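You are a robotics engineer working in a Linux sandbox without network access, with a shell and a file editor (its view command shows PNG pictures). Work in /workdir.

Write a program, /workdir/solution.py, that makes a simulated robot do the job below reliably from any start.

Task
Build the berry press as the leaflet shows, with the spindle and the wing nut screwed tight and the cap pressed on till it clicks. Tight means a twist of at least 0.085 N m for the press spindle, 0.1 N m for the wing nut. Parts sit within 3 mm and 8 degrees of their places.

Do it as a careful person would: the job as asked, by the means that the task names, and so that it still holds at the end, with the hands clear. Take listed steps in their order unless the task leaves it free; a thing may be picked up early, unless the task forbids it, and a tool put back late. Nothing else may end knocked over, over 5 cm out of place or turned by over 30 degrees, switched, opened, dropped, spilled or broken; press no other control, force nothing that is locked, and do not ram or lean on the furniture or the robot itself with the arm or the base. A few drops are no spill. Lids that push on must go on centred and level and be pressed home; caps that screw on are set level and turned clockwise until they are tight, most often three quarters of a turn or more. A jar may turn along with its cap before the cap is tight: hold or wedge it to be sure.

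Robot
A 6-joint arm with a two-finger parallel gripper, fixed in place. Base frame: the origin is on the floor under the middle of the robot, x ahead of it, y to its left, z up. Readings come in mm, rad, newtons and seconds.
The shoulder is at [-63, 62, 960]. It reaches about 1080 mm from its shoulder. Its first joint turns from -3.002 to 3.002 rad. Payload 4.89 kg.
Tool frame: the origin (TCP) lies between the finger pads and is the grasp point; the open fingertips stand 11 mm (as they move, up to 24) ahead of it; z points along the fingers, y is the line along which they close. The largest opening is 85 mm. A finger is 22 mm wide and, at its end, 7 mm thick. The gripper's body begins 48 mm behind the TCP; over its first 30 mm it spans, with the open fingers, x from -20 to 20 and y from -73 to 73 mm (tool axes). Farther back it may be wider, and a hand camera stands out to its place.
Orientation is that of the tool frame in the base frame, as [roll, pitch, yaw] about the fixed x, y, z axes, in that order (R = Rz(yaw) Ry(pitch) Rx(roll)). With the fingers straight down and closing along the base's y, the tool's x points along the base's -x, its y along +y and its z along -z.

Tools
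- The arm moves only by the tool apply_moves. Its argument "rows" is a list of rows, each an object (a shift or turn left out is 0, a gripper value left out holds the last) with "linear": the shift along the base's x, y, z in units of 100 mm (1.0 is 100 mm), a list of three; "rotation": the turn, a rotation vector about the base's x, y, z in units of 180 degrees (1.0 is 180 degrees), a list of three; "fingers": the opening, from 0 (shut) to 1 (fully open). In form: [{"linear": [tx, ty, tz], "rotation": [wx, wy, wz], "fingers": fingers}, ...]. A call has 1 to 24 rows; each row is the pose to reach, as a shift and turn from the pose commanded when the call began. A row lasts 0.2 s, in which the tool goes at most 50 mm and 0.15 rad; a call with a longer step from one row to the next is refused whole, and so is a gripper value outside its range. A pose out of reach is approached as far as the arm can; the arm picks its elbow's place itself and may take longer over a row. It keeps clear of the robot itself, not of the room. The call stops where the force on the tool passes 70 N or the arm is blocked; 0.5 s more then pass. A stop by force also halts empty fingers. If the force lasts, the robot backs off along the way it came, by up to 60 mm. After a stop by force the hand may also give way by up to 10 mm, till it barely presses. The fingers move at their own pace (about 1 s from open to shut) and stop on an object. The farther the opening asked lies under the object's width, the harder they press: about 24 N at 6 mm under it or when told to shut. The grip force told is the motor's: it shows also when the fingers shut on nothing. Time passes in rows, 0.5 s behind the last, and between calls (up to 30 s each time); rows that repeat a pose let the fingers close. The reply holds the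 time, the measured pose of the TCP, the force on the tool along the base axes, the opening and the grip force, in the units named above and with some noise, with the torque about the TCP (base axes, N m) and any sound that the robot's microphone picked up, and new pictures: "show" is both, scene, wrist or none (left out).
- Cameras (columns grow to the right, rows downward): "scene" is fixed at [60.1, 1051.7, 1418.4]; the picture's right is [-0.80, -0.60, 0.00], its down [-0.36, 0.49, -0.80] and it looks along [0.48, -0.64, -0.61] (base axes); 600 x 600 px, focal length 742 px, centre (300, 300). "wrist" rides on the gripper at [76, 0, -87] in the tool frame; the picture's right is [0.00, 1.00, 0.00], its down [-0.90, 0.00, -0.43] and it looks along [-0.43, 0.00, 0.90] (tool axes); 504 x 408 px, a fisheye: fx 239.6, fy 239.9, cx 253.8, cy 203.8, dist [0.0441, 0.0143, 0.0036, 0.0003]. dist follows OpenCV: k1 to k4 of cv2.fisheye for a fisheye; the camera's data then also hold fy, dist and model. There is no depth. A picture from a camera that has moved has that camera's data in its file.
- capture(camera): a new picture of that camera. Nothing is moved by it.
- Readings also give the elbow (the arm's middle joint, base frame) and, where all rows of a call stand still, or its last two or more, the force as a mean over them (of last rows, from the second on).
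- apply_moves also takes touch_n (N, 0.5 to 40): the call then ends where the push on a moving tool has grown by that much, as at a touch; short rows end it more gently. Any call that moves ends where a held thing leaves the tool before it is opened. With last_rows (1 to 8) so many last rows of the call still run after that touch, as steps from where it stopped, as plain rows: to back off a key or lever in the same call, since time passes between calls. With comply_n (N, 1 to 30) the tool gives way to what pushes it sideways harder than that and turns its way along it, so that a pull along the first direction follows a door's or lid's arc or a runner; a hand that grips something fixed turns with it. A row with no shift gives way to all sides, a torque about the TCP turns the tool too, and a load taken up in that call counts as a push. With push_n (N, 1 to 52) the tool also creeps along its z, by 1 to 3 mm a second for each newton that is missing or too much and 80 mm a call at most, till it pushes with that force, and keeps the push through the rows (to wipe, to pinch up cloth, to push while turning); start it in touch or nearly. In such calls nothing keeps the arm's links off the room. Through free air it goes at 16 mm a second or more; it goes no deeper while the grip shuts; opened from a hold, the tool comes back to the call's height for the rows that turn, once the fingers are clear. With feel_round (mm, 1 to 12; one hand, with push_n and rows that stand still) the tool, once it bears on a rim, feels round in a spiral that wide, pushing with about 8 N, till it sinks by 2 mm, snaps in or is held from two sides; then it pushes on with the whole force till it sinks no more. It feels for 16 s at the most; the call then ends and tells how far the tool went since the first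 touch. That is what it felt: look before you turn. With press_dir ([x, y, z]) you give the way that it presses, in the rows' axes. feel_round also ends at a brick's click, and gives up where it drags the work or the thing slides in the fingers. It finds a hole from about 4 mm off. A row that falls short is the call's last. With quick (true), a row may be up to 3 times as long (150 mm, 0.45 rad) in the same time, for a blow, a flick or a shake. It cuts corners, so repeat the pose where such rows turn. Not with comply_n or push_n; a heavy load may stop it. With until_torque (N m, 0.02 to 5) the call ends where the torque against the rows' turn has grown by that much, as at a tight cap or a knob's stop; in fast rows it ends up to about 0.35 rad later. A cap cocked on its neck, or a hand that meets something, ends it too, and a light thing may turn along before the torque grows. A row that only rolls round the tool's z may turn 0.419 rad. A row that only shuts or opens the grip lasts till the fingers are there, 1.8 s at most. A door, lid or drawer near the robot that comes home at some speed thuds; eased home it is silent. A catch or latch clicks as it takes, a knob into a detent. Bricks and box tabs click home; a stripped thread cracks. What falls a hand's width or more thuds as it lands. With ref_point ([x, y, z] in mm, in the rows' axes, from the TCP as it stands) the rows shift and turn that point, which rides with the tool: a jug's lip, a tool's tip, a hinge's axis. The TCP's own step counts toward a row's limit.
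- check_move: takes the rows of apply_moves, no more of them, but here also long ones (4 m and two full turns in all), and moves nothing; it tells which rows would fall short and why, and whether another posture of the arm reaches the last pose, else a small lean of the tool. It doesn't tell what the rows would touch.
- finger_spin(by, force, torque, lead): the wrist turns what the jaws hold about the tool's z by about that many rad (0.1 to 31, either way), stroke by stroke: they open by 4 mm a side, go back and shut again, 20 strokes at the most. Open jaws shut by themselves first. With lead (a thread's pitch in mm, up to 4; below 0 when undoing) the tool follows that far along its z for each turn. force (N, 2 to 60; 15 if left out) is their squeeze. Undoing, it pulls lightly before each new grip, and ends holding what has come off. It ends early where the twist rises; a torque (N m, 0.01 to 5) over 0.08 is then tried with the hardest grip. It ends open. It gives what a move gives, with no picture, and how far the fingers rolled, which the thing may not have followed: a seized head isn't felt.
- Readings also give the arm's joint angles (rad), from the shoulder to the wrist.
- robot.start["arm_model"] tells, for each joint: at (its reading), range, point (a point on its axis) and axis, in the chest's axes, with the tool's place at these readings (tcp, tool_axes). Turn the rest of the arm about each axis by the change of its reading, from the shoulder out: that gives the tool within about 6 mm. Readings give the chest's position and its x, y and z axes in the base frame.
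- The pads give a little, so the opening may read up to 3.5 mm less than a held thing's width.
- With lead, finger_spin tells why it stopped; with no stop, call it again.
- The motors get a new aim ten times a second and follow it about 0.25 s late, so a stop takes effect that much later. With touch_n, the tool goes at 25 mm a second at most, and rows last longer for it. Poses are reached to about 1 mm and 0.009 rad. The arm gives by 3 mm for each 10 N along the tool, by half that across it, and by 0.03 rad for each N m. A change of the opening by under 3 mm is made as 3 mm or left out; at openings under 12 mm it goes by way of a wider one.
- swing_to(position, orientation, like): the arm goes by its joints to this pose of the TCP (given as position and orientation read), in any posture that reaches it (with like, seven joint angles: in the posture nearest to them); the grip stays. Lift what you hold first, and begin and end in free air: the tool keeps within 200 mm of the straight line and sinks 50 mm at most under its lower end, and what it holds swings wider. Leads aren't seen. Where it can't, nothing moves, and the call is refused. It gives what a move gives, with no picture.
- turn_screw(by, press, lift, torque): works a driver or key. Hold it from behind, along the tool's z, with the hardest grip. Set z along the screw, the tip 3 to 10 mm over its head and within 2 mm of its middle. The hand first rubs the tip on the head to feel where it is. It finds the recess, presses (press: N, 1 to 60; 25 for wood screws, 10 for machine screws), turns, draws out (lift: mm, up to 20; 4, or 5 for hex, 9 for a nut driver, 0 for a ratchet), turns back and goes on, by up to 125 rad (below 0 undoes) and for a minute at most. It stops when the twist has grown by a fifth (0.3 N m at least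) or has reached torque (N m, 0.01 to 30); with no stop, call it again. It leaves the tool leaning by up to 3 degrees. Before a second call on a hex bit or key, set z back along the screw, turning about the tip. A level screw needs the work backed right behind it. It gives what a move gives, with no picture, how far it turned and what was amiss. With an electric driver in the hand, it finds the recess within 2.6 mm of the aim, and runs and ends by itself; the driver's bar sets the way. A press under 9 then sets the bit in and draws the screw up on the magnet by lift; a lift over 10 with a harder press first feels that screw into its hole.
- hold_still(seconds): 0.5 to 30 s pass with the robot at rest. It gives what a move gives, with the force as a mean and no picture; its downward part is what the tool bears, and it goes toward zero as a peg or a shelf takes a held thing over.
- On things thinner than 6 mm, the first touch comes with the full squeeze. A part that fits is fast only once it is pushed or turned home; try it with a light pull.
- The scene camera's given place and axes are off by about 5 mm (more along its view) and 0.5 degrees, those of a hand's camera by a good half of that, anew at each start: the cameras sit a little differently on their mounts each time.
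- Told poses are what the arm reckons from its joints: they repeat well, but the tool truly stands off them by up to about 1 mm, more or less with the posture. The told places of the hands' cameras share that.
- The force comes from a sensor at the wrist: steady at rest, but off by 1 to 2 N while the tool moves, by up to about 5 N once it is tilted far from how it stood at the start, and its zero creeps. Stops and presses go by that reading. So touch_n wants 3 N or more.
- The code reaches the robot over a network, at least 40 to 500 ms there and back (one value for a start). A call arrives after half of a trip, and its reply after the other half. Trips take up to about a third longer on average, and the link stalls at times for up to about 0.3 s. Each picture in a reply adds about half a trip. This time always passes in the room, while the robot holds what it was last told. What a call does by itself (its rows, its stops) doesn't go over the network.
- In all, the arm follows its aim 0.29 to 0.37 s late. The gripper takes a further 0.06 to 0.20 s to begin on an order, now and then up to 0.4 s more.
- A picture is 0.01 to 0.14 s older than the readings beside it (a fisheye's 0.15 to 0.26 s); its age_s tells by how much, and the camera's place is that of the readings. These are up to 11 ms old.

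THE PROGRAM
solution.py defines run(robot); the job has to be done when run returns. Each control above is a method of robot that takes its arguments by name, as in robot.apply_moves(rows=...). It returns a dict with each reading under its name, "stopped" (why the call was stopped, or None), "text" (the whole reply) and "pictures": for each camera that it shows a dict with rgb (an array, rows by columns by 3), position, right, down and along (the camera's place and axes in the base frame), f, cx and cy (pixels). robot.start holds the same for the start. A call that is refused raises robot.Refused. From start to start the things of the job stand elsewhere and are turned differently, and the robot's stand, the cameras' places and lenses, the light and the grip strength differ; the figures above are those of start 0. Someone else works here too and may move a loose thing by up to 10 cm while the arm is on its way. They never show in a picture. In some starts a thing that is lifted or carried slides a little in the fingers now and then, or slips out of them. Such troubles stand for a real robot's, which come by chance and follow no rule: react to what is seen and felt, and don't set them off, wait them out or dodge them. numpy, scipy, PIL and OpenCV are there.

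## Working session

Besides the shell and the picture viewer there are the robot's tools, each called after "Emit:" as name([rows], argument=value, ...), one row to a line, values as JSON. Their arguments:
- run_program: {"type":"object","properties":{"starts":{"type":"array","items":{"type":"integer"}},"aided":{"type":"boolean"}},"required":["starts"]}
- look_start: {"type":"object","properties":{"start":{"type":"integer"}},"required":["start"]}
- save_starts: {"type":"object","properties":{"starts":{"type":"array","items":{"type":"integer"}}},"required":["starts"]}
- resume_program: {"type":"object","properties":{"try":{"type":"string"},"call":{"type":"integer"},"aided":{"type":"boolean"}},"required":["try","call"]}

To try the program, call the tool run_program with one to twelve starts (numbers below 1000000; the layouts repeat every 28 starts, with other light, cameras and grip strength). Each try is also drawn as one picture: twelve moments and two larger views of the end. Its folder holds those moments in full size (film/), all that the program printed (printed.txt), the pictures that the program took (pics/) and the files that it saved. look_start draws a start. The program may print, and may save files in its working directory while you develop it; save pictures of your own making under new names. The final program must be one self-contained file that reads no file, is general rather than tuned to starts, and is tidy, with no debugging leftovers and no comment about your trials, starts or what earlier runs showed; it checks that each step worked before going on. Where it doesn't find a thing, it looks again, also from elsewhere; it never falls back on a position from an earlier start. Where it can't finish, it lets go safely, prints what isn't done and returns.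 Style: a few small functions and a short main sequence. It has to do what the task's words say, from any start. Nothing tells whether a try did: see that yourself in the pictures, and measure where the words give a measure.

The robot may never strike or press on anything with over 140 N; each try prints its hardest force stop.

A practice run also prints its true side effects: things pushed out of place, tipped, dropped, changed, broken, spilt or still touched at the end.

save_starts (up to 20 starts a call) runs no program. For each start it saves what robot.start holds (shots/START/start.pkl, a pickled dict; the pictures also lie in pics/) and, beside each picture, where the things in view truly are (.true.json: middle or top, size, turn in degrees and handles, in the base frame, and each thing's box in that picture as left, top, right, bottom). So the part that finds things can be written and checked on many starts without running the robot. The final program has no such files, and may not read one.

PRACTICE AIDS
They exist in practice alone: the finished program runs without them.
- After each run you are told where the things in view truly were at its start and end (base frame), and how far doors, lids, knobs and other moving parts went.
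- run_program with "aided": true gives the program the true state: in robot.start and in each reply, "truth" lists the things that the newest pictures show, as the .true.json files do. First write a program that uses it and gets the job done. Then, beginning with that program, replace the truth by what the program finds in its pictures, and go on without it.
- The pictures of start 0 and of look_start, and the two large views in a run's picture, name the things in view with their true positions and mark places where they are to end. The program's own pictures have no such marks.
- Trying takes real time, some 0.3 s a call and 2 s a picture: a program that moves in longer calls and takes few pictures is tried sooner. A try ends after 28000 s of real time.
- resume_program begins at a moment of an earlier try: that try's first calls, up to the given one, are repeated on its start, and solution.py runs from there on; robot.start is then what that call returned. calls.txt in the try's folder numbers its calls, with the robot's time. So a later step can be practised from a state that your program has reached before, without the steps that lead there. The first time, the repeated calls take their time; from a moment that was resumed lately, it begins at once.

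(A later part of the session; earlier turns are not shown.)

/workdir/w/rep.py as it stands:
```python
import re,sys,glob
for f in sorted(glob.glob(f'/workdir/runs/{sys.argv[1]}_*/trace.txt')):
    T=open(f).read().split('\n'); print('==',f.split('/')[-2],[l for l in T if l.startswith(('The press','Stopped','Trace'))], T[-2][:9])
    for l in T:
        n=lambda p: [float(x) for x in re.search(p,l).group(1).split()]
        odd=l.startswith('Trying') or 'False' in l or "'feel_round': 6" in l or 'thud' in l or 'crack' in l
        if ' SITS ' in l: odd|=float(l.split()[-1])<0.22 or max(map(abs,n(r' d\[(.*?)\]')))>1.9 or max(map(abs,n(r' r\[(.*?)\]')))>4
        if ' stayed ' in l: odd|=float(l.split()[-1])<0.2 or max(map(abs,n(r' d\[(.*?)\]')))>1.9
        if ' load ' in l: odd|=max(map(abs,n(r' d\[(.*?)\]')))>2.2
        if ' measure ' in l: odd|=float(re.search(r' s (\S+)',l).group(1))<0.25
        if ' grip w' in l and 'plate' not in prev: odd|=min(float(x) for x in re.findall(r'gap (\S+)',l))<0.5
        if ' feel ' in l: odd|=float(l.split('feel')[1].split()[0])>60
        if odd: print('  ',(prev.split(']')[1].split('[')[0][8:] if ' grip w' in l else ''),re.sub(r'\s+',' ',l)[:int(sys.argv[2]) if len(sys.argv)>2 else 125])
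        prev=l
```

```bash
cd /workdir && python3 w/rep.py 039 150 | head -230
```

```text
== 039_start171 ['Stopped: end of test. Not done: hoop, spindle, plate, block, block, washer, wing nut, cap.'] [1590.3 c
    [ 110.8 c43] FAULT drop False stave at [466. 833. 870.] pan [542. 615. 750.]
    [ 114.8 c44] call apply_moves {} stopped: None heard: thud [457.7, 821.4, 951.8] F [0.3, 0.5, -0.2] T [-0.07, 0.04, 0.01] o 46.8 []
    Trying again: the stave slipped out of the fingers.
    [ 204.5 c90] measure False stave [476.2 825.2 745.4] yaw 119.7 tilt 15.8 s 0.05 d[ 1.5 -4.5 -5.8] r[12.5 3.2 -7.2] [0.04, 0.05]
    [ 233.4 c102] mark False stave [463. 867.8 761.3] yaw 118.3 tilt 91.3 s 0.50 
    [ 248.7 c111] FAULT drop False stave at [459. 766. 860.] pan [542. 615. 750.]
    Trying again: the stave slipped out of the fingers.
    [ 263.6 c119] mark False stave [435.1 810.8 750.2] yaw 89.9 tilt 17.3 s 0.30 
    [ 329.0 c135] call apply_moves {'push_n': 10, 'press_dir': [0, 0, -1], 'feel_round': 6} stopped: None heard: None [561.8, 655.9, 862.5] F [2.3, -3.6, 
    [ 338.6 c141] SITS stave False d[ -0.3 -0.4 -10.9] r[ 0.8 -1.2 -4.4] s -0.01
    Trying again: the stave is not at its seat.
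    [ 388.9 c167] measure False stave [470.3 751.7 744.7] yaw 71.3 tilt 16.0 s -0.03 d[-2.7 0.8 -5.3] r[ 4.5 -15.7 -0.8] [-0.09, 0.01]
    [ 418.4 c179] mark False stave [386.4 793. 759.7] yaw 15.1 tilt 92.7 s 0.53 
    [ 423.6 c183] mark False stave [434.9 763. 748.9] yaw 89.1 tilt 15.9 s 0.36 
    [ 433.9 c188] FAULT drop False stave at [435. 763. 859.] pan [542. 615. 750.]
    Trying again: the stave slipped out of the fingers.
    [ 447.5 c196] measure False stave [437.3 751.8 752.1] yaw 91.2 tilt 13.5 s 0.18 d[3.3 6.7 3.4] r[ 0.4 0.3 -2.8] [0.29, 0.09]
    [ 476.3 c208] measure False stave [333.2 604.8 738.1] yaw -176.5 tilt 90.5 s 0.20 d[ -0.1 -33.1 -1.7] r[-1.2 -0.2 -2.1] [0.12, 0.27]
    [ 482.1 c212] measure False stave [479.7 640.5 775.4] yaw 103.2 tilt 88.1 s 0.11 d[ -2.6 -16.2 67. ] r[-174. -29.4 5. ] [0.17, 0.04]
    [ 488.5 c216] measure False stave [316.3 658.4 729.6] yaw -15.0 tilt 89.2 s 0.22 d[21.3 -2.4 77.8] r[-106.7 -139.2 4.8] [0.11, 0.33]
    [ 541.7 c242] measure False stave [320.6 360.8 740.7] yaw 72.6 tilt 90.4 s 0.53 d[13.2 -2.4 8.8] r[ -0.6 4.8 -23. ] [0.68, 0.34]
    [ 547.5 c246] measure False stave [299.3 543.7 782. ] yaw 144.9 tilt 89.0 s 0.16 d[12. 30.8 8.4] r[ -0.7 0.4 -45.3] [0.13, 0.18]
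    [ 552.9 c250] measure False stave [334.5 490.3 737.3] yaw 178.6 tilt 89.6 s 0.22 d[-10.2 -23.4 -10.8] r[ 0.6 0.1 -6.9] [0.15, 0.27]
    [ 609.7 c278] measure False stave [318.9 710.5 744.1] yaw 74.8 tilt 96.1 s 0.30 d[12.7 -0.3 27.1] r[ 0.3 10.9 -13.5] [0.34, 0.24]
    Trying again: the stave was not found.
    [ 621.9 c286] stayed stave True d[ 2.3 -0.3 0. ] r[ 0. -0. -0.3] s 0.14
    [ 635.0 c292] load stave d[ 0.7 0.1 14.4] tilt 0
    [ 698.0 c324] mark False stave [433.8 721.3 750.7] yaw 89.6 tilt 19.7 s 0.51 
    Trying again: the fingers missed the stave.
    [ 728.1 c339] FAULT drop False stave at [430. 679. 880.] pan [542. 615. 750.]
    [ 732.2 c340] call apply_moves {} stopped: None heard: thud [444.2, 667.9, 959.2] F [-0.6, 0.3, -0.4] T [-0.05, -0.07, 0.0] o 34.0 []
    Trying again: the stave slipped out of the fingers.
    [ 742.9 c347] measure False stave [435.7 668. 753.7] yaw 99.0 tilt 19.3 s 0.02 d[1.6 8.6 3.8] r[ 1.9 19.6 -3.5] [0.02, 0.02]
    [ 806.2 c378] mark False stave [463. 868.3 760.8] yaw 118.0 tilt 91.1 s 0.53 
    True stave  [ 806.2 c378] grip w 9 yaw 28 lean 40 gap -27.6 | yaw -0 lean 51 gap 4.9 | cost 20 73788 16561
   w 9 yaw 28 lean 40 gap -27.6 | yaw -0 lean 51 gap 4.9 | cost 20 73788 16561 [ 806.2 c378] grip w 9 yaw -152 lean 34 gap 0.3 | yaw 60 lean 34 gap 1.8 | cost 36 184 298
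    [ 831.1 c386] call apply_moves {} stopped: stopped in row 8: the held thing left the tool; the commanded pose is now the measured one heard: thud [380
    Trying again: the stave slipped out of the fingers.
    [ 840.4 c392] mark False stave [386.4 792.6 759.7] yaw 18.9 tilt 92.2 s 0.58 
    True stave  [ 840.4 c392] grip w 22 yaw 179 lean 40 gap -25.9 | yaw -89 lean 52 gap 10.0 | cost 2 6225 16366
    [ 872.8 c406] mark False stave [393. 672.8 754.8] yaw -119.9 tilt 85.9 s 0.47 changed
    Trying again: the fingers missed the stave.
    [ 889.9 c416] mark False stave [389.5 600.8 759.3] yaw -22.2 tilt 89.7 s 0.48 
    [1003.9 c467] mark False stave [393.1 672.6 754.4] yaw -118.5 tilt 85.4 s 0.41 
    [1056.7 c488] FAULT drop False stave at [409. 708. 860.] pan [542. 615. 750.]
    [1060.8 c489] call apply_moves {} stopped: None heard: thud [415.1, 705.6, 940.2] F [0.2, -0.3, -0.3] T [0.03, 0.07, -0.01] o 34.0 []
    Trying again: the stave slipped out of the fingers.
    [1072.8 c496] measure False stave [414.8 721.5 744.5] yaw 46.5 tilt 7.0 s 0.04 d[11.3 11.4 -5.3] r[ 7. -1.5 0.6] [0.06, 0.02]
    [1099.6 c508] mark False stave [388.3 721.4 765.7] yaw 50.9 tilt 97.3 s 0.46 
    True stave  [1099.6 c508] grip w 22 yaw 71 lean 40 gap -1.6 | yaw 91 lean 57 gap 10.0 | cost 20 21330 1515
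    [1133.7 c522] mark False stave [428.8 539.9 752.3] yaw -151.1 tilt 83.8 s 0.57 changed
    [1243.2 c573] mark False stave [444.3 749.4 758.6] yaw -96.5 tilt 88.9 s 0.42 changed
    True stave  [1243.2 c573] grip w 22 yaw 119 lean 40 gap -21.1 | yaw -89 lean 49 gap 10.0 | cost 3 1 11434
   w 22 yaw 119 lean 40 gap -21.1 | yaw -89 lean 49 gap 10.0 | cost 3 1 11434 [1243.2 c573] grip w 70.0 yaw 29 lean 0 gap -1.4 | yaw -60 lean 0 gap 10.0 | cost 0 0 1194
    [1276.2 c587] mark False stave [429.8 538.6 753. ] yaw -150.4 tilt 83.3 s 0.53 changed
    [1281.6 c589] stayed stave True d[ 0.9 -0.5 7.4] r[-0.4 0. 0.1] s 0.20
    [1311.0 c602] measure False stave [431.4 718.7 739.2] yaw 92.8 tilt 19.6 s 0.26 d[ -1.8 3.3 -13.4] r[ 3.1 19.5 1.1] [0.43, 0.06]
    [1339.1 c614] mark False stave [433.9 682.4 767. ] yaw 88.2 tilt 83.1 s 0.52 changed
    [1371.2 c628] mark False stave [428.1 537.4 754.3] yaw -149.9 tilt 85.4 s 0.46 
    [1479.8 c679] mark False stave [433.7 723.5 763.1] yaw -88.4 tilt 94.9 s 0.45 
    True stave  [1479.8 c679] grip w 22 yaw 91 lean 50 gap -13.0 | yaw -89 lean 45 gap 10.0 | cost 3 1 7204
    [1507.8 c692] mark False stave [392.3 577. 752.7] yaw -120.2 tilt 83.2 s 0.50 changed
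    [1512.8 c694] stayed stave True d[ 0.6 -0.2 5. ] r[-0.2 0. 0. ] s 0.32
== 039_start174 ['Stopped: test: lost twice. Not done: stave, hoop, spindle, plate, block, block, washer, wing nut, cap.'] [2059.6 c
    [ 101.4 c42] FAULT drop False stave at [546. 694. 860.] pan [538. 543. 750.]
    [ 105.9 c43] call apply_moves {} stopped: None heard: thud [549.1, 666.3, 941.3] F [-0.2, -0.1, 0.8] T [-0.02, 0.0, 0.0] o 46.7 []
    Trying again: the stave slipped out of the fingers.
    [ 200.0 c95] FAULT drop False stave at [475. 805. 860.] pan [538. 543. 750.]
    Trying again: the stave slipped out of the fingers.
    [ 212.9 c103] measure False stave [476.2 813.5 750.1] yaw 90.5 tilt 4.3 s 0.12 d[ 9.1 -0.9 0.2] r[-3.1 -2.8 0.5] [0.21, 0.04]
    [ 240.0 c115] mark False stave [531.2 732.4 758.7] yaw 90.9 tilt 89.1 s 0.43 
    [ 327.1 c162] FAULT drop False stave at [536. 715. 859.] pan [538. 543. 750.]
    Trying again: the stave slipped out of the fingers.
    [ 384.6 c190] mark False stave [533.6 669.2 758.4] yaw 96.8 tilt 6.9 s 0.26 
    [ 389.2 c192] stayed stave True d[ 0.5 -2.2 0.2] r[-0. 0. 0.2] s 0.12
    [ 400.5 c198] load stave d[-0.6 0.2 -7.7] tilt 2
    [ 445.9 c206] call apply_moves {'push_n': 10, 'press_dir': [0, 0, -1], 'feel_round': 6} stopped: stopped in row 8: it sank and bears again, or is held
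    [ 459.7 c216] measure True stave [474.7 715.1 749.9] yaw 89.4 tilt 0.0 s 0.22 d[-0.3 0.1 -0. ] r[ 0. 0. -0.5] [0.22, 0.33]
    [ 469.7 c221] FAULT drop False stave at [494. 688. 860.] pan [538. 543. 750.]
    [ 473.2 c222] call apply_moves {} stopped: None heard: thud [503.9, 673.8, 949.6] F [0.7, 0.0, -0.2] T [-0.03, 0.11, -0.02] o 34.0 []
    Trying again: the stave slipped out of the fingers.
    [ 483.8 c229] measure False stave [535. 669.4 756. ] yaw 89.9 tilt 2.3 s 0.16 d[-0.8 -0. 6.2] r[-2.2 -0.6 0.3] [0.22, 0.09]
    [ 514.1 c241] measure False stave [404.2 594. 773.2] yaw -176.0 tilt 91.4 s 0.15 d[ 5.1 -19.9 9.3] r[-0.4 -0.3 10.2] [0.1, 0.19]
    [ 520.3 c245] measure False stave [421.1 798.8 721.7] yaw -88.5 tilt 84.1 s 0.21 d[28.4 -0.9 67.2] r[-179. 2.9 16.5] [0.23, 0.18]
    Trying again: the fingers missed the stave.
    [ 543.5 c259] measure False stave [504.1 670.8 750. ] yaw 80.4 tilt 0.0 s 0.07 d[-2.4 -1. 0.1] r[ 0.2 -0.3 4.3] [0.16, -0.02]
    Trying again: the fingers missed the stave.
    [ 630.7 c300] mark False stave [531.5 731.8 761.1] yaw 89.6 tilt 90.8 s 0.34 changed
    True stave  [ 630.7 c300] grip w 9 yaw 2 lean 50 gap -3.2 | yaw 180 lean 41 gap 10.0 | cost 3 1 2150
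    [ 655.8 c313] mark False stave [618.1 615.3 759.5] yaw 30.7 tilt 88.6 s 0.43 
    [ 678.5 c326] mark False stave [641.2 589.6 761.7] yaw 29.4 tilt 90.8 s 0.43 
    [ 700.6 c339] mark False stave [641.8 590. 761. ] yaw 30.2 tilt 89.9 s 0.46 
    [ 722.3 c352] mark False stave [641.2 589.6 762.7] yaw 29.4 tilt 91.8 s 0.42 
    [ 744.5 c365] mark False stave [643.5 590.2 760.2] yaw 30.9 tilt 89.4 s 0.48 
    [ 766.6 c378] mark False stave [641.2 588.8 761.5] yaw 29.5 tilt 89.7 s 0.46 
    Trying again: the fingers missed the stave.
    [ 825.0 c404] mark False stave [474.8 805.8 773.3] yaw 88.9 tilt 105.0 s 0.45 
    Trying again: the arm stopped on its way (None).
    [ 863.7 c423] measure False stave [474.6 806.1 773.2] yaw 88.9 tilt 105.1 s 0.43 d[ 0.1 -0.1 0.5] r[0.1 0. 0.1] [0.36, 0.48]
    [ 964.6 c471] measure False stave [474.5 806.3 772.8] yaw 89.0 tilt 105.3 s 0.42 d[0.5 1.7 0.3] r[0.1 0. 0.6] [0.39, 0.44]
    [ 969.4 c475] measure False stave [421.3 734.9 716.9] yaw -92.0 tilt 80.4 s 0.23 d[-25.3 -6. 67.6] r[-177.7 -19.7 -5.3] [0.07, 0.37]
    [1020.8 c501] mark False stave [641.2 589.7 759.5] yaw -149.6 tilt 88.3 s 0.46 
   w 9 yaw -59 lean 40 gap 2.8 | yaw 180 lean 48 gap 10.0 | cost 2 290 41 [1020.8 c501] grip w 9 yaw -59 lean 34 gap 0.4 | yaw 30 lean 34 gap 1.8 | cost 36 2 303
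    Trying again: the fingers missed the stave.
    [1083.6 c527] mark False stave [641.4 589.1 760.2] yaw -149.7 tilt 89.9 s 0.46 
    Trying again: the fingers missed the stave.
    [1144.4 c553] mark False stave [640.8 588.8 761.4] yaw -151.2 tilt 89.5 s 0.44 
    Trying again: the fingers missed the stave.
    [1205.6 c579] measure False stave [643.1 589.5 755.3] yaw -148.2 tilt 85.2 s 0.45 d[-1.4 -3. -1. ] r[-4.4 1.7 1.1] [0.34, 0.49]
    [1256.3 c605] mark False stave [640.9 588.8 760.9] yaw -150.9 tilt 89.5 s 0.42 
    [1263.5 c607] stayed stave True d[ 0.2 -0. 2.1] r[-0. 0.1 0. ] s 0.37
    Trying again: the fingers missed the stave.
    [1317.1 c631] mark False stave [641.5 588.9 760.1] yaw -150.0 tilt 89.8 s 0.51 
    Trying again: the fingers missed the stave.
    [1379.6 c657] measure False stave [641.3 589. 762.3] yaw -155.2 tilt 92.0 s 0.30 d[-0.1 2.2 -0.6] r[ 4.6 -0.9 -3.6] [0.14, 0.47]
    [1432.8 c683] measure False stave [608.3 649.8 759.1] yaw -151.7 tilt 87.1 s 0.32 d[-0.6 1.3 -0.3] r[4.3 1.6 0. ] [0.43, 0.19]
    [1440.6 c687] measure False stave [388. 219.1 731.6] yaw 159.7 tilt 93.3 s 0.21 d[ -2.1 -18.9 19.1] r[ -0.9 -0.9 -16. ] [0.29, 0.13]
    [1445.7 c691] measure False stave [382.6 302.2 758.8] yaw 164.4 tilt 114.8 s 0.17 d[-7.8 -4.9 10.5] r[15. -1.8 -8.9] [0.24, 0.09]
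    [1501.3 c719] mark False stave [641.3 588.7 760. ] yaw -150.8 tilt 89.1 s 0.51 
    Trying again: the fingers missed the stave.
    [1564.8 c745] mark False stave [641.6 589. 759.5] yaw -149.9 tilt 89.6 s 0.56 
   w 9 yaw -60 lean 40 gap 2.6 | yaw 180 lean 50 gap 10.0 | cost 2 422 51 [1564.8 c745] grip w 9 yaw -60 lean 17 gap 0.3 | yaw 30 lean 17 gap 2.1 | cost 18 2 369
    [1598.0 c759] mark False stave [654.7 461.7 759. ] yaw -60.5 tilt 90.0 s 0.49 
    [1645.0 c779] FAULT drop False stave at [475. 648. 863.] pan [538. 543. 750.]
    Trying again: the stave slipped out of the fingers.
    [1657.7 c787] measure False stave [475.4 667.8 750. ] yaw 106.6 tilt 0.0 s 0.12 d[23.9 -8.8 0.9] r[-2.3 -0.7 -2.8] [0.05, 0.18]
    [1689.3 c799] measure False stave [421.7 659.4 739.9] yaw 71.9 tilt 89.6 s 0.31 d[ 4.7 -1.8 0.2] r[ -0.8 4.2 -18.2] [0.22, 0.38]
    [1770.2 c838] measure False stave [493.8 532.1 744.6] yaw 95.1 tilt 85.4 s 0.09 d[ 7. -18.6 24.1] r[ -0.4 -10.6 -94.4] [0.03, 0.18]
    [1823.2 c864] measure False stave [369.2 333.7 738.9] yaw 107.4 tilt 98.3 s 0.14 d[-28.1 0.7 12.1] r[ 0.5 -7. 11.5] [0.03, 0.26]
    [1875.8 c892] measure False stave [374.3 469.2 756.8] yaw 179.4 tilt 89.8 s 0.21 d[8.5 5.6 1.1] r[ 6.4 0.2 -9.5] [0.23, 0.19]
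    [1881.2 c896] measure False stave [431.5 154.4 755.9] yaw 158.5 tilt 111.6 s 0.31 d[ -2. -13. -14.5] r[10.7 -1.2 -1.3] [0.4, 0.2]
    [1886.2 c900] measure False stave [437.5 257.1 739.9] yaw 166.7 tilt 90.5 s 0.20 d[ -3.2 -20.1 -9.5] r[ 4.5 -0.9 -2.4] [0.12, 0.24]
    Trying again: the stave was not found.
    [1932.1 c922] measure False stave [501.5 604.7 754.6] yaw 3.4 tilt 85.4 s 0.09 d[15.4 -2.7 55.3] r[ 124.5 -126.9 -13.2] [0.06, 0.09]
    [1983.1 c948] measure False stave [386.7 238.6 735.5] yaw 160.5 tilt 95.8 s 0.22 d[ -1.1 -33.7 13.4] r[ -0.5 -1.3 -14.3] [0.31, 0.12]
    [1987.9 c952] measure False stave [384.5 206.1 742.1] yaw 153.6 tilt 101.6 s 0.21 d[-10.1 -13.6 17.5] r[ 11.4 -2.7 -22.2] [0.09, 0.31]
    [1992.6 c956] measure False stave [383.5 282.3 749.9] yaw 169.6 tilt 89.2 s 0.18 d[ -8.6 -18.3 7. ] r[-7. -0.5 -9.2] [0.25, 0.09]
    [2046.5 c984] measure False stave [439.1 295.5 739.5] yaw 159.4 tilt 88.8 s 0.26 d[ -0.2 -21. 14.6] r[-7.4 -0.3 -1.1] [0.33, 0.18]
    [2051.5 c988] measure False stave [373.3 441.6 758.9] yaw 179.6 tilt 92.5 s 0.18 d[ 8.6 -4.4 7.3] r[ 4.4 -0.2 -10.4] [0.14, 0.21]
    [2056.9 c992] measure False stave [438. 230.3 737.7] yaw 166.9 tilt 91.1 s 0.27 d[ -3.7 -22.8 20.2] r[-2.9 0.5 -2. ] [0.28, 0.24]
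== 039_start177 ['Stopped: the stave could not be stood up. Not done: stave, stave, stave, stave, hoop, spindle, plate, block, block, washer, wing nut, cap.'] [ 938.6 c
    [ 103.9 c43] FAULT drop False stave at [430. 882. 860.] pan [383. 590. 750.]
    Trying again: the stave slipped out of the fingers.
    [ 192.1 c92] measure False stave [434.5 853.9 748.8] yaw 90.0 tilt 18.1 s 0.12 d[-0.8 1.3 -1. ] r[ -1.5 -18.1 1.3] [0.1, 0.14]
    [ 218.3 c104] mark False stave [432.5 900. 772.4] yaw -89.7 tilt 100.0 s 0.46 
    [ 232.9 c113] FAULT drop False stave at [372. 769. 859.] pan [383. 590. 750.]
    Trying again: the stave slipped out of the fingers.
    [ 289.6 c142] mark False stave [376. 810.1 750.5] yaw 89.3 tilt 17.9 s 0.40 
    [ 338.7 c165] measure False stave [435.3 762.3 750. ] yaw 90.6 tilt 0.0 s 0.14 d[-2.6 0. 0.1] r[0. 0. 1.1] [-0.05, 0.08]
    [ 366.2 c177] mark False stave [396. 798. 757.8] yaw -103.0 tilt 88.2 s 0.38 
    [ 371.1 c181] measure False stave [378.4 778.1 737.9] yaw 90.2 tilt 3.5 s 0.15 d[ 12.9 -3.3 -11.8] r[-2. 2.9 -0.7] [0.26, 0.05]
    [ 401.3 c193] mark False stave [433. 766. 770.5] yaw 89.6 tilt 98.8 s 0.44 
    [ 406.5 c197] measure False stave [363.8 756. 748.3] yaw 84.4 tilt 9.3 s 0.13 d[ 3.6 7.9 -1.6] r[ 1.6 -9.3 2.8] [0.11, 0.14]
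    [ 436.2 c209] measure False stave [305.7 668.8 729.1] yaw 179.1 tilt 91.1 s 0.13 d[ 1.3 21.4 0.6] r[-1.7 -0.2 -4.6] [0.07, 0.2]
    [ 441.6 c213] measure False stave [324.2 679.2 780.2] yaw 161.3 tilt 90.0 s 0.28 d[-2.5 21. -5. ] r[ 1.4 0.1 -9.2] [0.24, 0.32]
    [ 446.8 c217] measure False stave [368.2 751.9 747.8] yaw 88.7 tilt 6.6 s 0.12 d[ 7.2 -2.2 -2.1] r[-2.7 -6.1 2.4] [0.17, 0.05]
    [ 498.7 c243] measure False stave [321.6 483.3 739.5] yaw -72.7 tilt 90.3 s 0.32 d[ 3.3 -3.4 -1.5] r[ 2.5 5. -6.3] [0.39, 0.22]
    [ 504.9 c247] measure False stave [290.2 43.3 744.6] yaw -91.4 tilt 85.4 s 0.07 d[ 19.6 -18.9 36.5] r[-176.6 21.7 5.1] [0.07, 0.06]
    [ 510.3 c251] measure False stave [394.2 -10.8 746. ] yaw -71.6 tilt 99.1 s 0.22 d[-5.8 23. 34.2] r[ -8.5 6.8 100.8] [0.29, 0.14]
    [ 568.3 c279] measure False stave [314.7 456.7 746.9] yaw 179.6 tilt 80.1 s 0.17 d[ -8.1 -4.7 -12.7] r[-0.6 0.6 -4.1] [0.03, 0.32]
    [ 574.1 c283] measure False stave [336.4 264.5 737.1] yaw 174.6 tilt 102.2 s 0.14 d[ -8.7 -23.1 7.8] r[15.6 -1. -2. ] [0.04, 0.23]
    [ 581.5 c287] measure False stave [363.5 743.7 747.2] yaw 87.3 tilt 1.4 s 0.09 d[-1.3 3.2 -2.6] r[0.9 1. 4.5] [0.05, 0.12]
    Trying again: the stave was not found.
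    [ 598.8 c298] FAULT drop False stave at [431. 679. 859.] pan [383. 590. 750.]
    [ 602.9 c299] call apply_moves {} stopped: None heard: thud [430.7, 673.1, 938.3] F [0.2, 0.3, -0.2] T [-0.03, 0.04, 0.01] o 33.5 []
    Trying again: the stave slipped out of the fingers.
    [ 646.0 c325] measure False stave [414.2 683.4 750. ] yaw 144.6 tilt 0.0 s 0.04 d[19.3 2.3 0.2] r[0.1 0.1 1.7] [0.03, 0.05]
    [ 711.9 c356] mark False stave [432.3 898.7 774. ] yaw -88.5 tilt 100.9 s 0.43 
    True stave  [ 711.9 c356] grip w 9 yaw -179 lean 40 gap -47.6 | yaw -179 lean 61 gap 2.8 | cost 0 38983 25889
    [ 716.2 c358] stayed stave True d[ 2.3 -0.2 0.7] r[-0. -1.3 -0.3] s 0.46
    [ 747.7 c371] mark False stave [395.7 798.9 758.7] yaw -102.5 tilt 90.5 s 0.42 changed
    True stave  [ 747.7 c371] grip w 22 yaw 101 lean 40 gap -15.7 | yaw -91 lean 50 gap 8.3 | cost 3 1 11024
   w 22 yaw 101 lean 40 gap -15.7 | yaw -91 lean 50 gap 8.3 | cost 3 1 11024 [ 747.7 c371] grip w 70.0 yaw -169 lean 0 gap -0.1 | yaw 30 lean 0 gap 8.4 | cost 0 2 900
    [ 782.6 c386] mark False stave [433.3 765.5 771.4] yaw 90.2 tilt 99.7 s 0.45 
    True stave  [ 782.6 c386] grip w 9 yaw 180 lean 40 gap -45.9 | yaw -179 lean 60 gap 2.8 | cost 0 7905 26928
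    [ 815.9 c400] mark False stave [545.9 639.3 754.5] yaw 119.1 tilt 85.4 s 0.47 
    [ 838.6 c413] mark False stave [543.3 638.8 754.5] yaw 119.9 tilt 85.4 s 0.46 
    [ 865.8 c426] mark False stave [543. 637.6 754.6] yaw 120.1 tilt 85.4 s 0.48 
    [ 893.4 c439] mark False stave [543.1 637.6 752.9] yaw 115.3 tilt 85.7 s 0.54 
    [ 916.4 c452] mark False stave [542.4 638.2 754.6] yaw 120.1 tilt 85.4 s 0.45 
== 039_start180 ['Stopped: the stave could not be fitted. Not done: stave, stave, stave, stave, hoop, spindle, plate, block, block, washer, wing nut, cap.'] [1198.0 c
    [ 117.8 c43] FAULT drop False stave at [580. 591. 860.] pan [615. 469. 750.]
    [ 123.4 c44] call apply_moves {} stopped: None heard: thud [574.3, 572.1, 942.4] F [-0.5, -1.0, 1.7] T [0.14, 0.02, 0.04] o 34.0 []
    Trying again: the stave slipped out of the fingers.
    [ 236.3 c96] FAULT drop False stave at [507. 708. 860.] pan [615. 469. 750.]
    [ 240.3 c97] call apply_moves {} stopped: None heard: thud [516.8, 692.7, 939.6] F [-0.4, 0.3, 0.2] T [-0.06, -0.04, -0.01] o 34.0 []
    Trying again: the stave slipped out of the fingers.
    True stave  [ 252.6 c104] grip w 22 yaw 90 lean 0 gap 0.1 | yaw 54 lean 0 gap 10.0 | cost 5 1 387
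   w 22 yaw 90 lean 0 gap 0.1 | yaw 54 lean 0 gap 10.0 | cost 5 1 387 [ 252.6 c104] grip w 22 yaw 90 lean 0 gap 0.1 | yaw 89 lean 0 gap 10.0 | cost 5 1 387
    [ 334.7 c138] measure False stave [508.3 701.7 749.9] yaw 83.8 tilt 0.0 s 0.13 d[7.7 9.7 0.1] r[ 0.3 -0.2 3. ] [0.18, 0.07]
    [ 366.2 c150] mark False stave [584.7 646. 753.4] yaw -0.6 tilt 86.3 s 0.57 
    [ 425.8 c178] FAULT drop False stave at [541. 630. 860.] pan [615. 469. 750.]
    [ 429.5 c179] call apply_moves {} stopped: None heard: thud [543.4, 617.7, 939.5] F [-0.3, 0.6, -0.1] T [-0.08, -0.03, -0.02] o 34.0 []
    Trying again: the stave slipped out of the fingers.
    [ 440.8 c186] measure False stave [536.8 615.8 754.8] yaw 112.1 tilt 3.0 s 0.05 d[0.6 7.1 5. ] r[ 0.5 -3. -1.9] [0.03, 0.07]
    [ 476.0 c198] mark False stave [500.3 736.7 760. ] yaw -91.0 tilt 90.0 s 0.54 
    [ 533.4 c224] mark False stave [539.2 617. 749.1] yaw 89.2 tilt 16.6 s 0.34 
    Trying again: the fingers missed the stave.
    [ 553.0 c234] measure False stave [581. 565.9 758.8] yaw 90.6 tilt 21.4 s 0.10 d[-6.4 2.8 9. ] r[-1.2 21.2 0.4] [0.01, 0.17]
    [ 589.1 c246] measure False stave [567.6 525.2 754.6] yaw -109.7 tilt 85.4 s 0.09 d[ 5.9 17.7 6.3] r[ 5.8 -11.6 81.1] [0.09, 0.08]
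    [ 649.2 c272] measure False stave [388.9 329.7 712.7] yaw 172.4 tilt 110.8 s 0.14 d[ -3.5 -46.3 3.5] r[24.5 1. -2.9] [0.05, 0.22]
    [ 655.4 c276] measure False stave [378.9 179. 730.5] yaw 165.2 tilt 89.2 s 0.19 d[ -5. -25.9 5.2] r[ -3.8 0.3 -16.8] [0.15, 0.23]
    [ 662.5 c280] measure False stave [422. 367.3 741.5] yaw 71.9 tilt 91.6 s 0.28 d[ 3.6 -1.7 6.3] r[ -0.8 6.2 -18.1] [0.17, 0.38]
    [ 726.3 c308] measure False stave [422.1 358.8 752.9] yaw 158.3 tilt 70.7 s 0.12 d[-3.8 2.1 12.8] r[-3.4 0.2 0.1] [0.18, 0.06]
    [ 732.9 c312] measure False stave [434. 170. 749.8] yaw -165.8 tilt 98.6 s 0.41 d[-0.8 -4.1 50.4] r[168.8 0.7 -2. ] [0.34, 0.45]
    [ 742.2 c316] measure False stave [472.9 787.6 750.1] yaw 90.3 tilt 12.6 s 0.15 d[-12. 2.4 0. ] r[ 0.9 -12.5 0.7] [0.23, 0.08]
    Trying again: the stave was not found.
    [ 793.3 c341] mark False stave [500.3 736.8 759.3] yaw -91.4 tilt 89.5 s 0.50 
    True stave  [ 793.3 c341] grip w 9 yaw 179 lean 40 gap -22.7 | yaw 179 lean 49 gap 10.0 | cost 0 12047 12311
    Trying again: the arm stopped on its way (None).
    [ 840.8 c360] mark False stave [502.6 736.7 760. ] yaw -91.3 tilt 90.1 s 0.53 
    True stave  [ 840.8 c360] grip w 9 yaw 179 lean 40 gap -23.5 | yaw 179 lean 50 gap 10.0 | cost 0 12289 12723
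    Trying again: the arm stopped on its way (None).
    [ 898.8 c383] mark False stave [504.3 736.9 760.4] yaw -91.1 tilt 90.4 s 0.57 
    True stave  [ 898.8 c383] grip w 9 yaw 179 lean 40 gap -24.8 | yaw 180 lean 50 gap 10.0 | cost 0 12653 13429
    Trying again: the arm stopped on its way (None).
    [ 946.3 c402] mark False stave [505.3 737.4 760.5] yaw -91.2 tilt 90.7 s 0.55 
    True stave  [ 946.3 c402] grip w 9 yaw 179 lean 40 gap -25.6 | yaw 180 lean 51 gap 10.0 | cost 0 12848 13862
    Trying again: the arm stopped on its way (None).
    [1004.5 c425] mark False stave [506.6 737.5 758.9] yaw -91.8 tilt 89.8 s 0.54 
    True stave  [1004.5 c425] grip w 9 yaw 179 lean 40 gap -26.0 | yaw 179 lean 50 gap 10.0 | cost 0 12829 14096
    Trying again: the arm stopped on its way (None).
    [1051.8 c444] mark False stave [507.5 737. 759.8] yaw -91.6 tilt 89.3 s 0.55 
    True stave  [1051.8 c444] grip w 9 yaw 179 lean 40 gap -25.2 | yaw 179 lean 49 gap 10.0 | cost 0 12864 13638
    Trying again: the arm stopped on its way (None).
    [1110.0 c467] mark False stave [509.1 737.2 759.7] yaw -91.2 tilt 90.3 s 0.53 
    True stave  [1110.0 c467] grip w 9 yaw 179 lean 40 gap -27.8 | yaw 179 lean 50 gap 10.0 | cost 0 13431 15054
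    Trying again: the arm stopped on its way (None).
    [1156.9 c486] mark False stave [510.2 737.4 760.2] yaw -91.1 tilt 89.8 s 0.54 
```

```bash
cd /workdir && cat w/lab.py
```

```text
import glob, pickle, time, sys
exec(''.join(open(f).read() for f in sorted(glob.glob('/workdir/src/[0-9]*.py'))))
np.set_printoptions(precision=2, suppress=True, linewidth=170)
KINDS={k.name:k for k in [k for g in KIT for k in g]+[PAN]}
def toolpose(d):
    T = np.eye(4); T[:3,:3] = Rotation.from_euler('xyz', d['orientation']).as_matrix(); T[:3,3] = d['position']; return T
def load(path):
    L = pickle.load(open(path + '/log.pkl', 'rb')); mount = np.eye(4)
    V = {n: View(d['pictures']['wrist'], Thing(gripper(round(d['opening'])), toolpose(d)), mount) for n, d in L if 'wrist' in d['pictures']}
    return V, dict(L), mount
class Log:
        L = pickle.load(open('/workdir/runs/' + path + '/log.pkl', 'rb'))
        s.raw = {e[1]: e for e in L if e[0] == 'view'}; s.calls = {e[1]: e for e in L if e[0] == 'call'}; s.ids = list(s.raw)
        s.old = int(path[:3]) <= 23; s.mount = s.raw[s.ids[-1]][5]['mount'].copy()
    def view(s, c):
        _, _, lens, pose, o, _ = s.raw[c]
        return View(dict(lens, rgb=cv2.imdecode(lens['rgb'], 1)), Thing(gripper(round(o)), pose), s.mount)
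    def bench(s, c):
        _, _, _, pose, o, st = s.raw[c]; b = Bench.__new__(Bench)
        b.arm = type('A', (), dict(pose=pose, aim=pose, opening=o))()
        b.board = None if st['board'] is None else Thing(BOARD, st['board']); b.leaflet = b.board and Thing(LEAFLET, b.board.pose @ frame((273, 0, 0)))
        b.pan = None if st['pan'] is None else Thing(PAN, st['pan'])
        fix = lambda n, p: p @ spin(PI / 2) if s.old and n == 'stave' else p
        b.loose = [Thing(KINDS[n], fix(n, p)) for n, p in st['loose']]
        for n, p in st['built']: p = fix(n, p); b.loose.append(Thing(KINDS[n], p)); b.build_in(b.loose[-1], p)
        b.truth = st.get('truth'); b.tried = []; b.holders = []
        l = st['load']; b.load = l and Load(KINDS[l[0]], l[1], width=l[2], taken_at=l[3])
        return b
def overlay(v, things, half=60, k=4, others=(), centre=None, label='', dots=True):
    uvs = [v.project(apply(t.pose, v.visible(t, others)[:, :3])) for t in things]
    uv = np.vstack(uvs) if uvs else np.zeros((0,2)); c = (uv.mean(0) if centre is None and len(uv) else np.array(centre if centre is not None else (252,204))).round()
    A = np.array([[k, 0, (half - c[0]) * k], [0, k, (half - c[1]) * k]], float)
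    im = cv2.warpAffine(v.lens['rgb'][:, :, ::-1], A, (int(2 * half * k),) * 2, flags=cv2.INTER_CUBIC)
    for p in uv[:len(uv)*dots] @ A[:, :2].T + A[:, 2]: cv2.circle(im, tuple(np.round(p * 16).astype(int)), 16, (0, 255, 0), -1, cv2.LINE_AA, 4)
    cv2.putText(im, label, (5, 20), 0, 0.6, (0, 255, 255), 2)
    return im
def sheet(ims, cols, path='/workdir/w/a.png'):
    ims = list(ims)
    while len(ims) % cols: ims.append(ims[0] * 0)
    cv2.imwrite(path, np.vstack([np.hstack(ims[i:i + cols]) for i in range(0, len(ims), cols)]))
def desc(t): return f"{t.kind.name:8s} {t.at.round(1)} yaw {np.degrees(yaw_of(t.pose)):6.1f} tilt {np.degrees(norm(lean_of(t.pose[:3,2]))):4.1f} s {t.score:.2f}"
def dm(a, b):
    m = inv(a) @ b
    return f"d{m[:3,3].round(1)} r{np.degrees(turn_of(m)).round(1)}"
```

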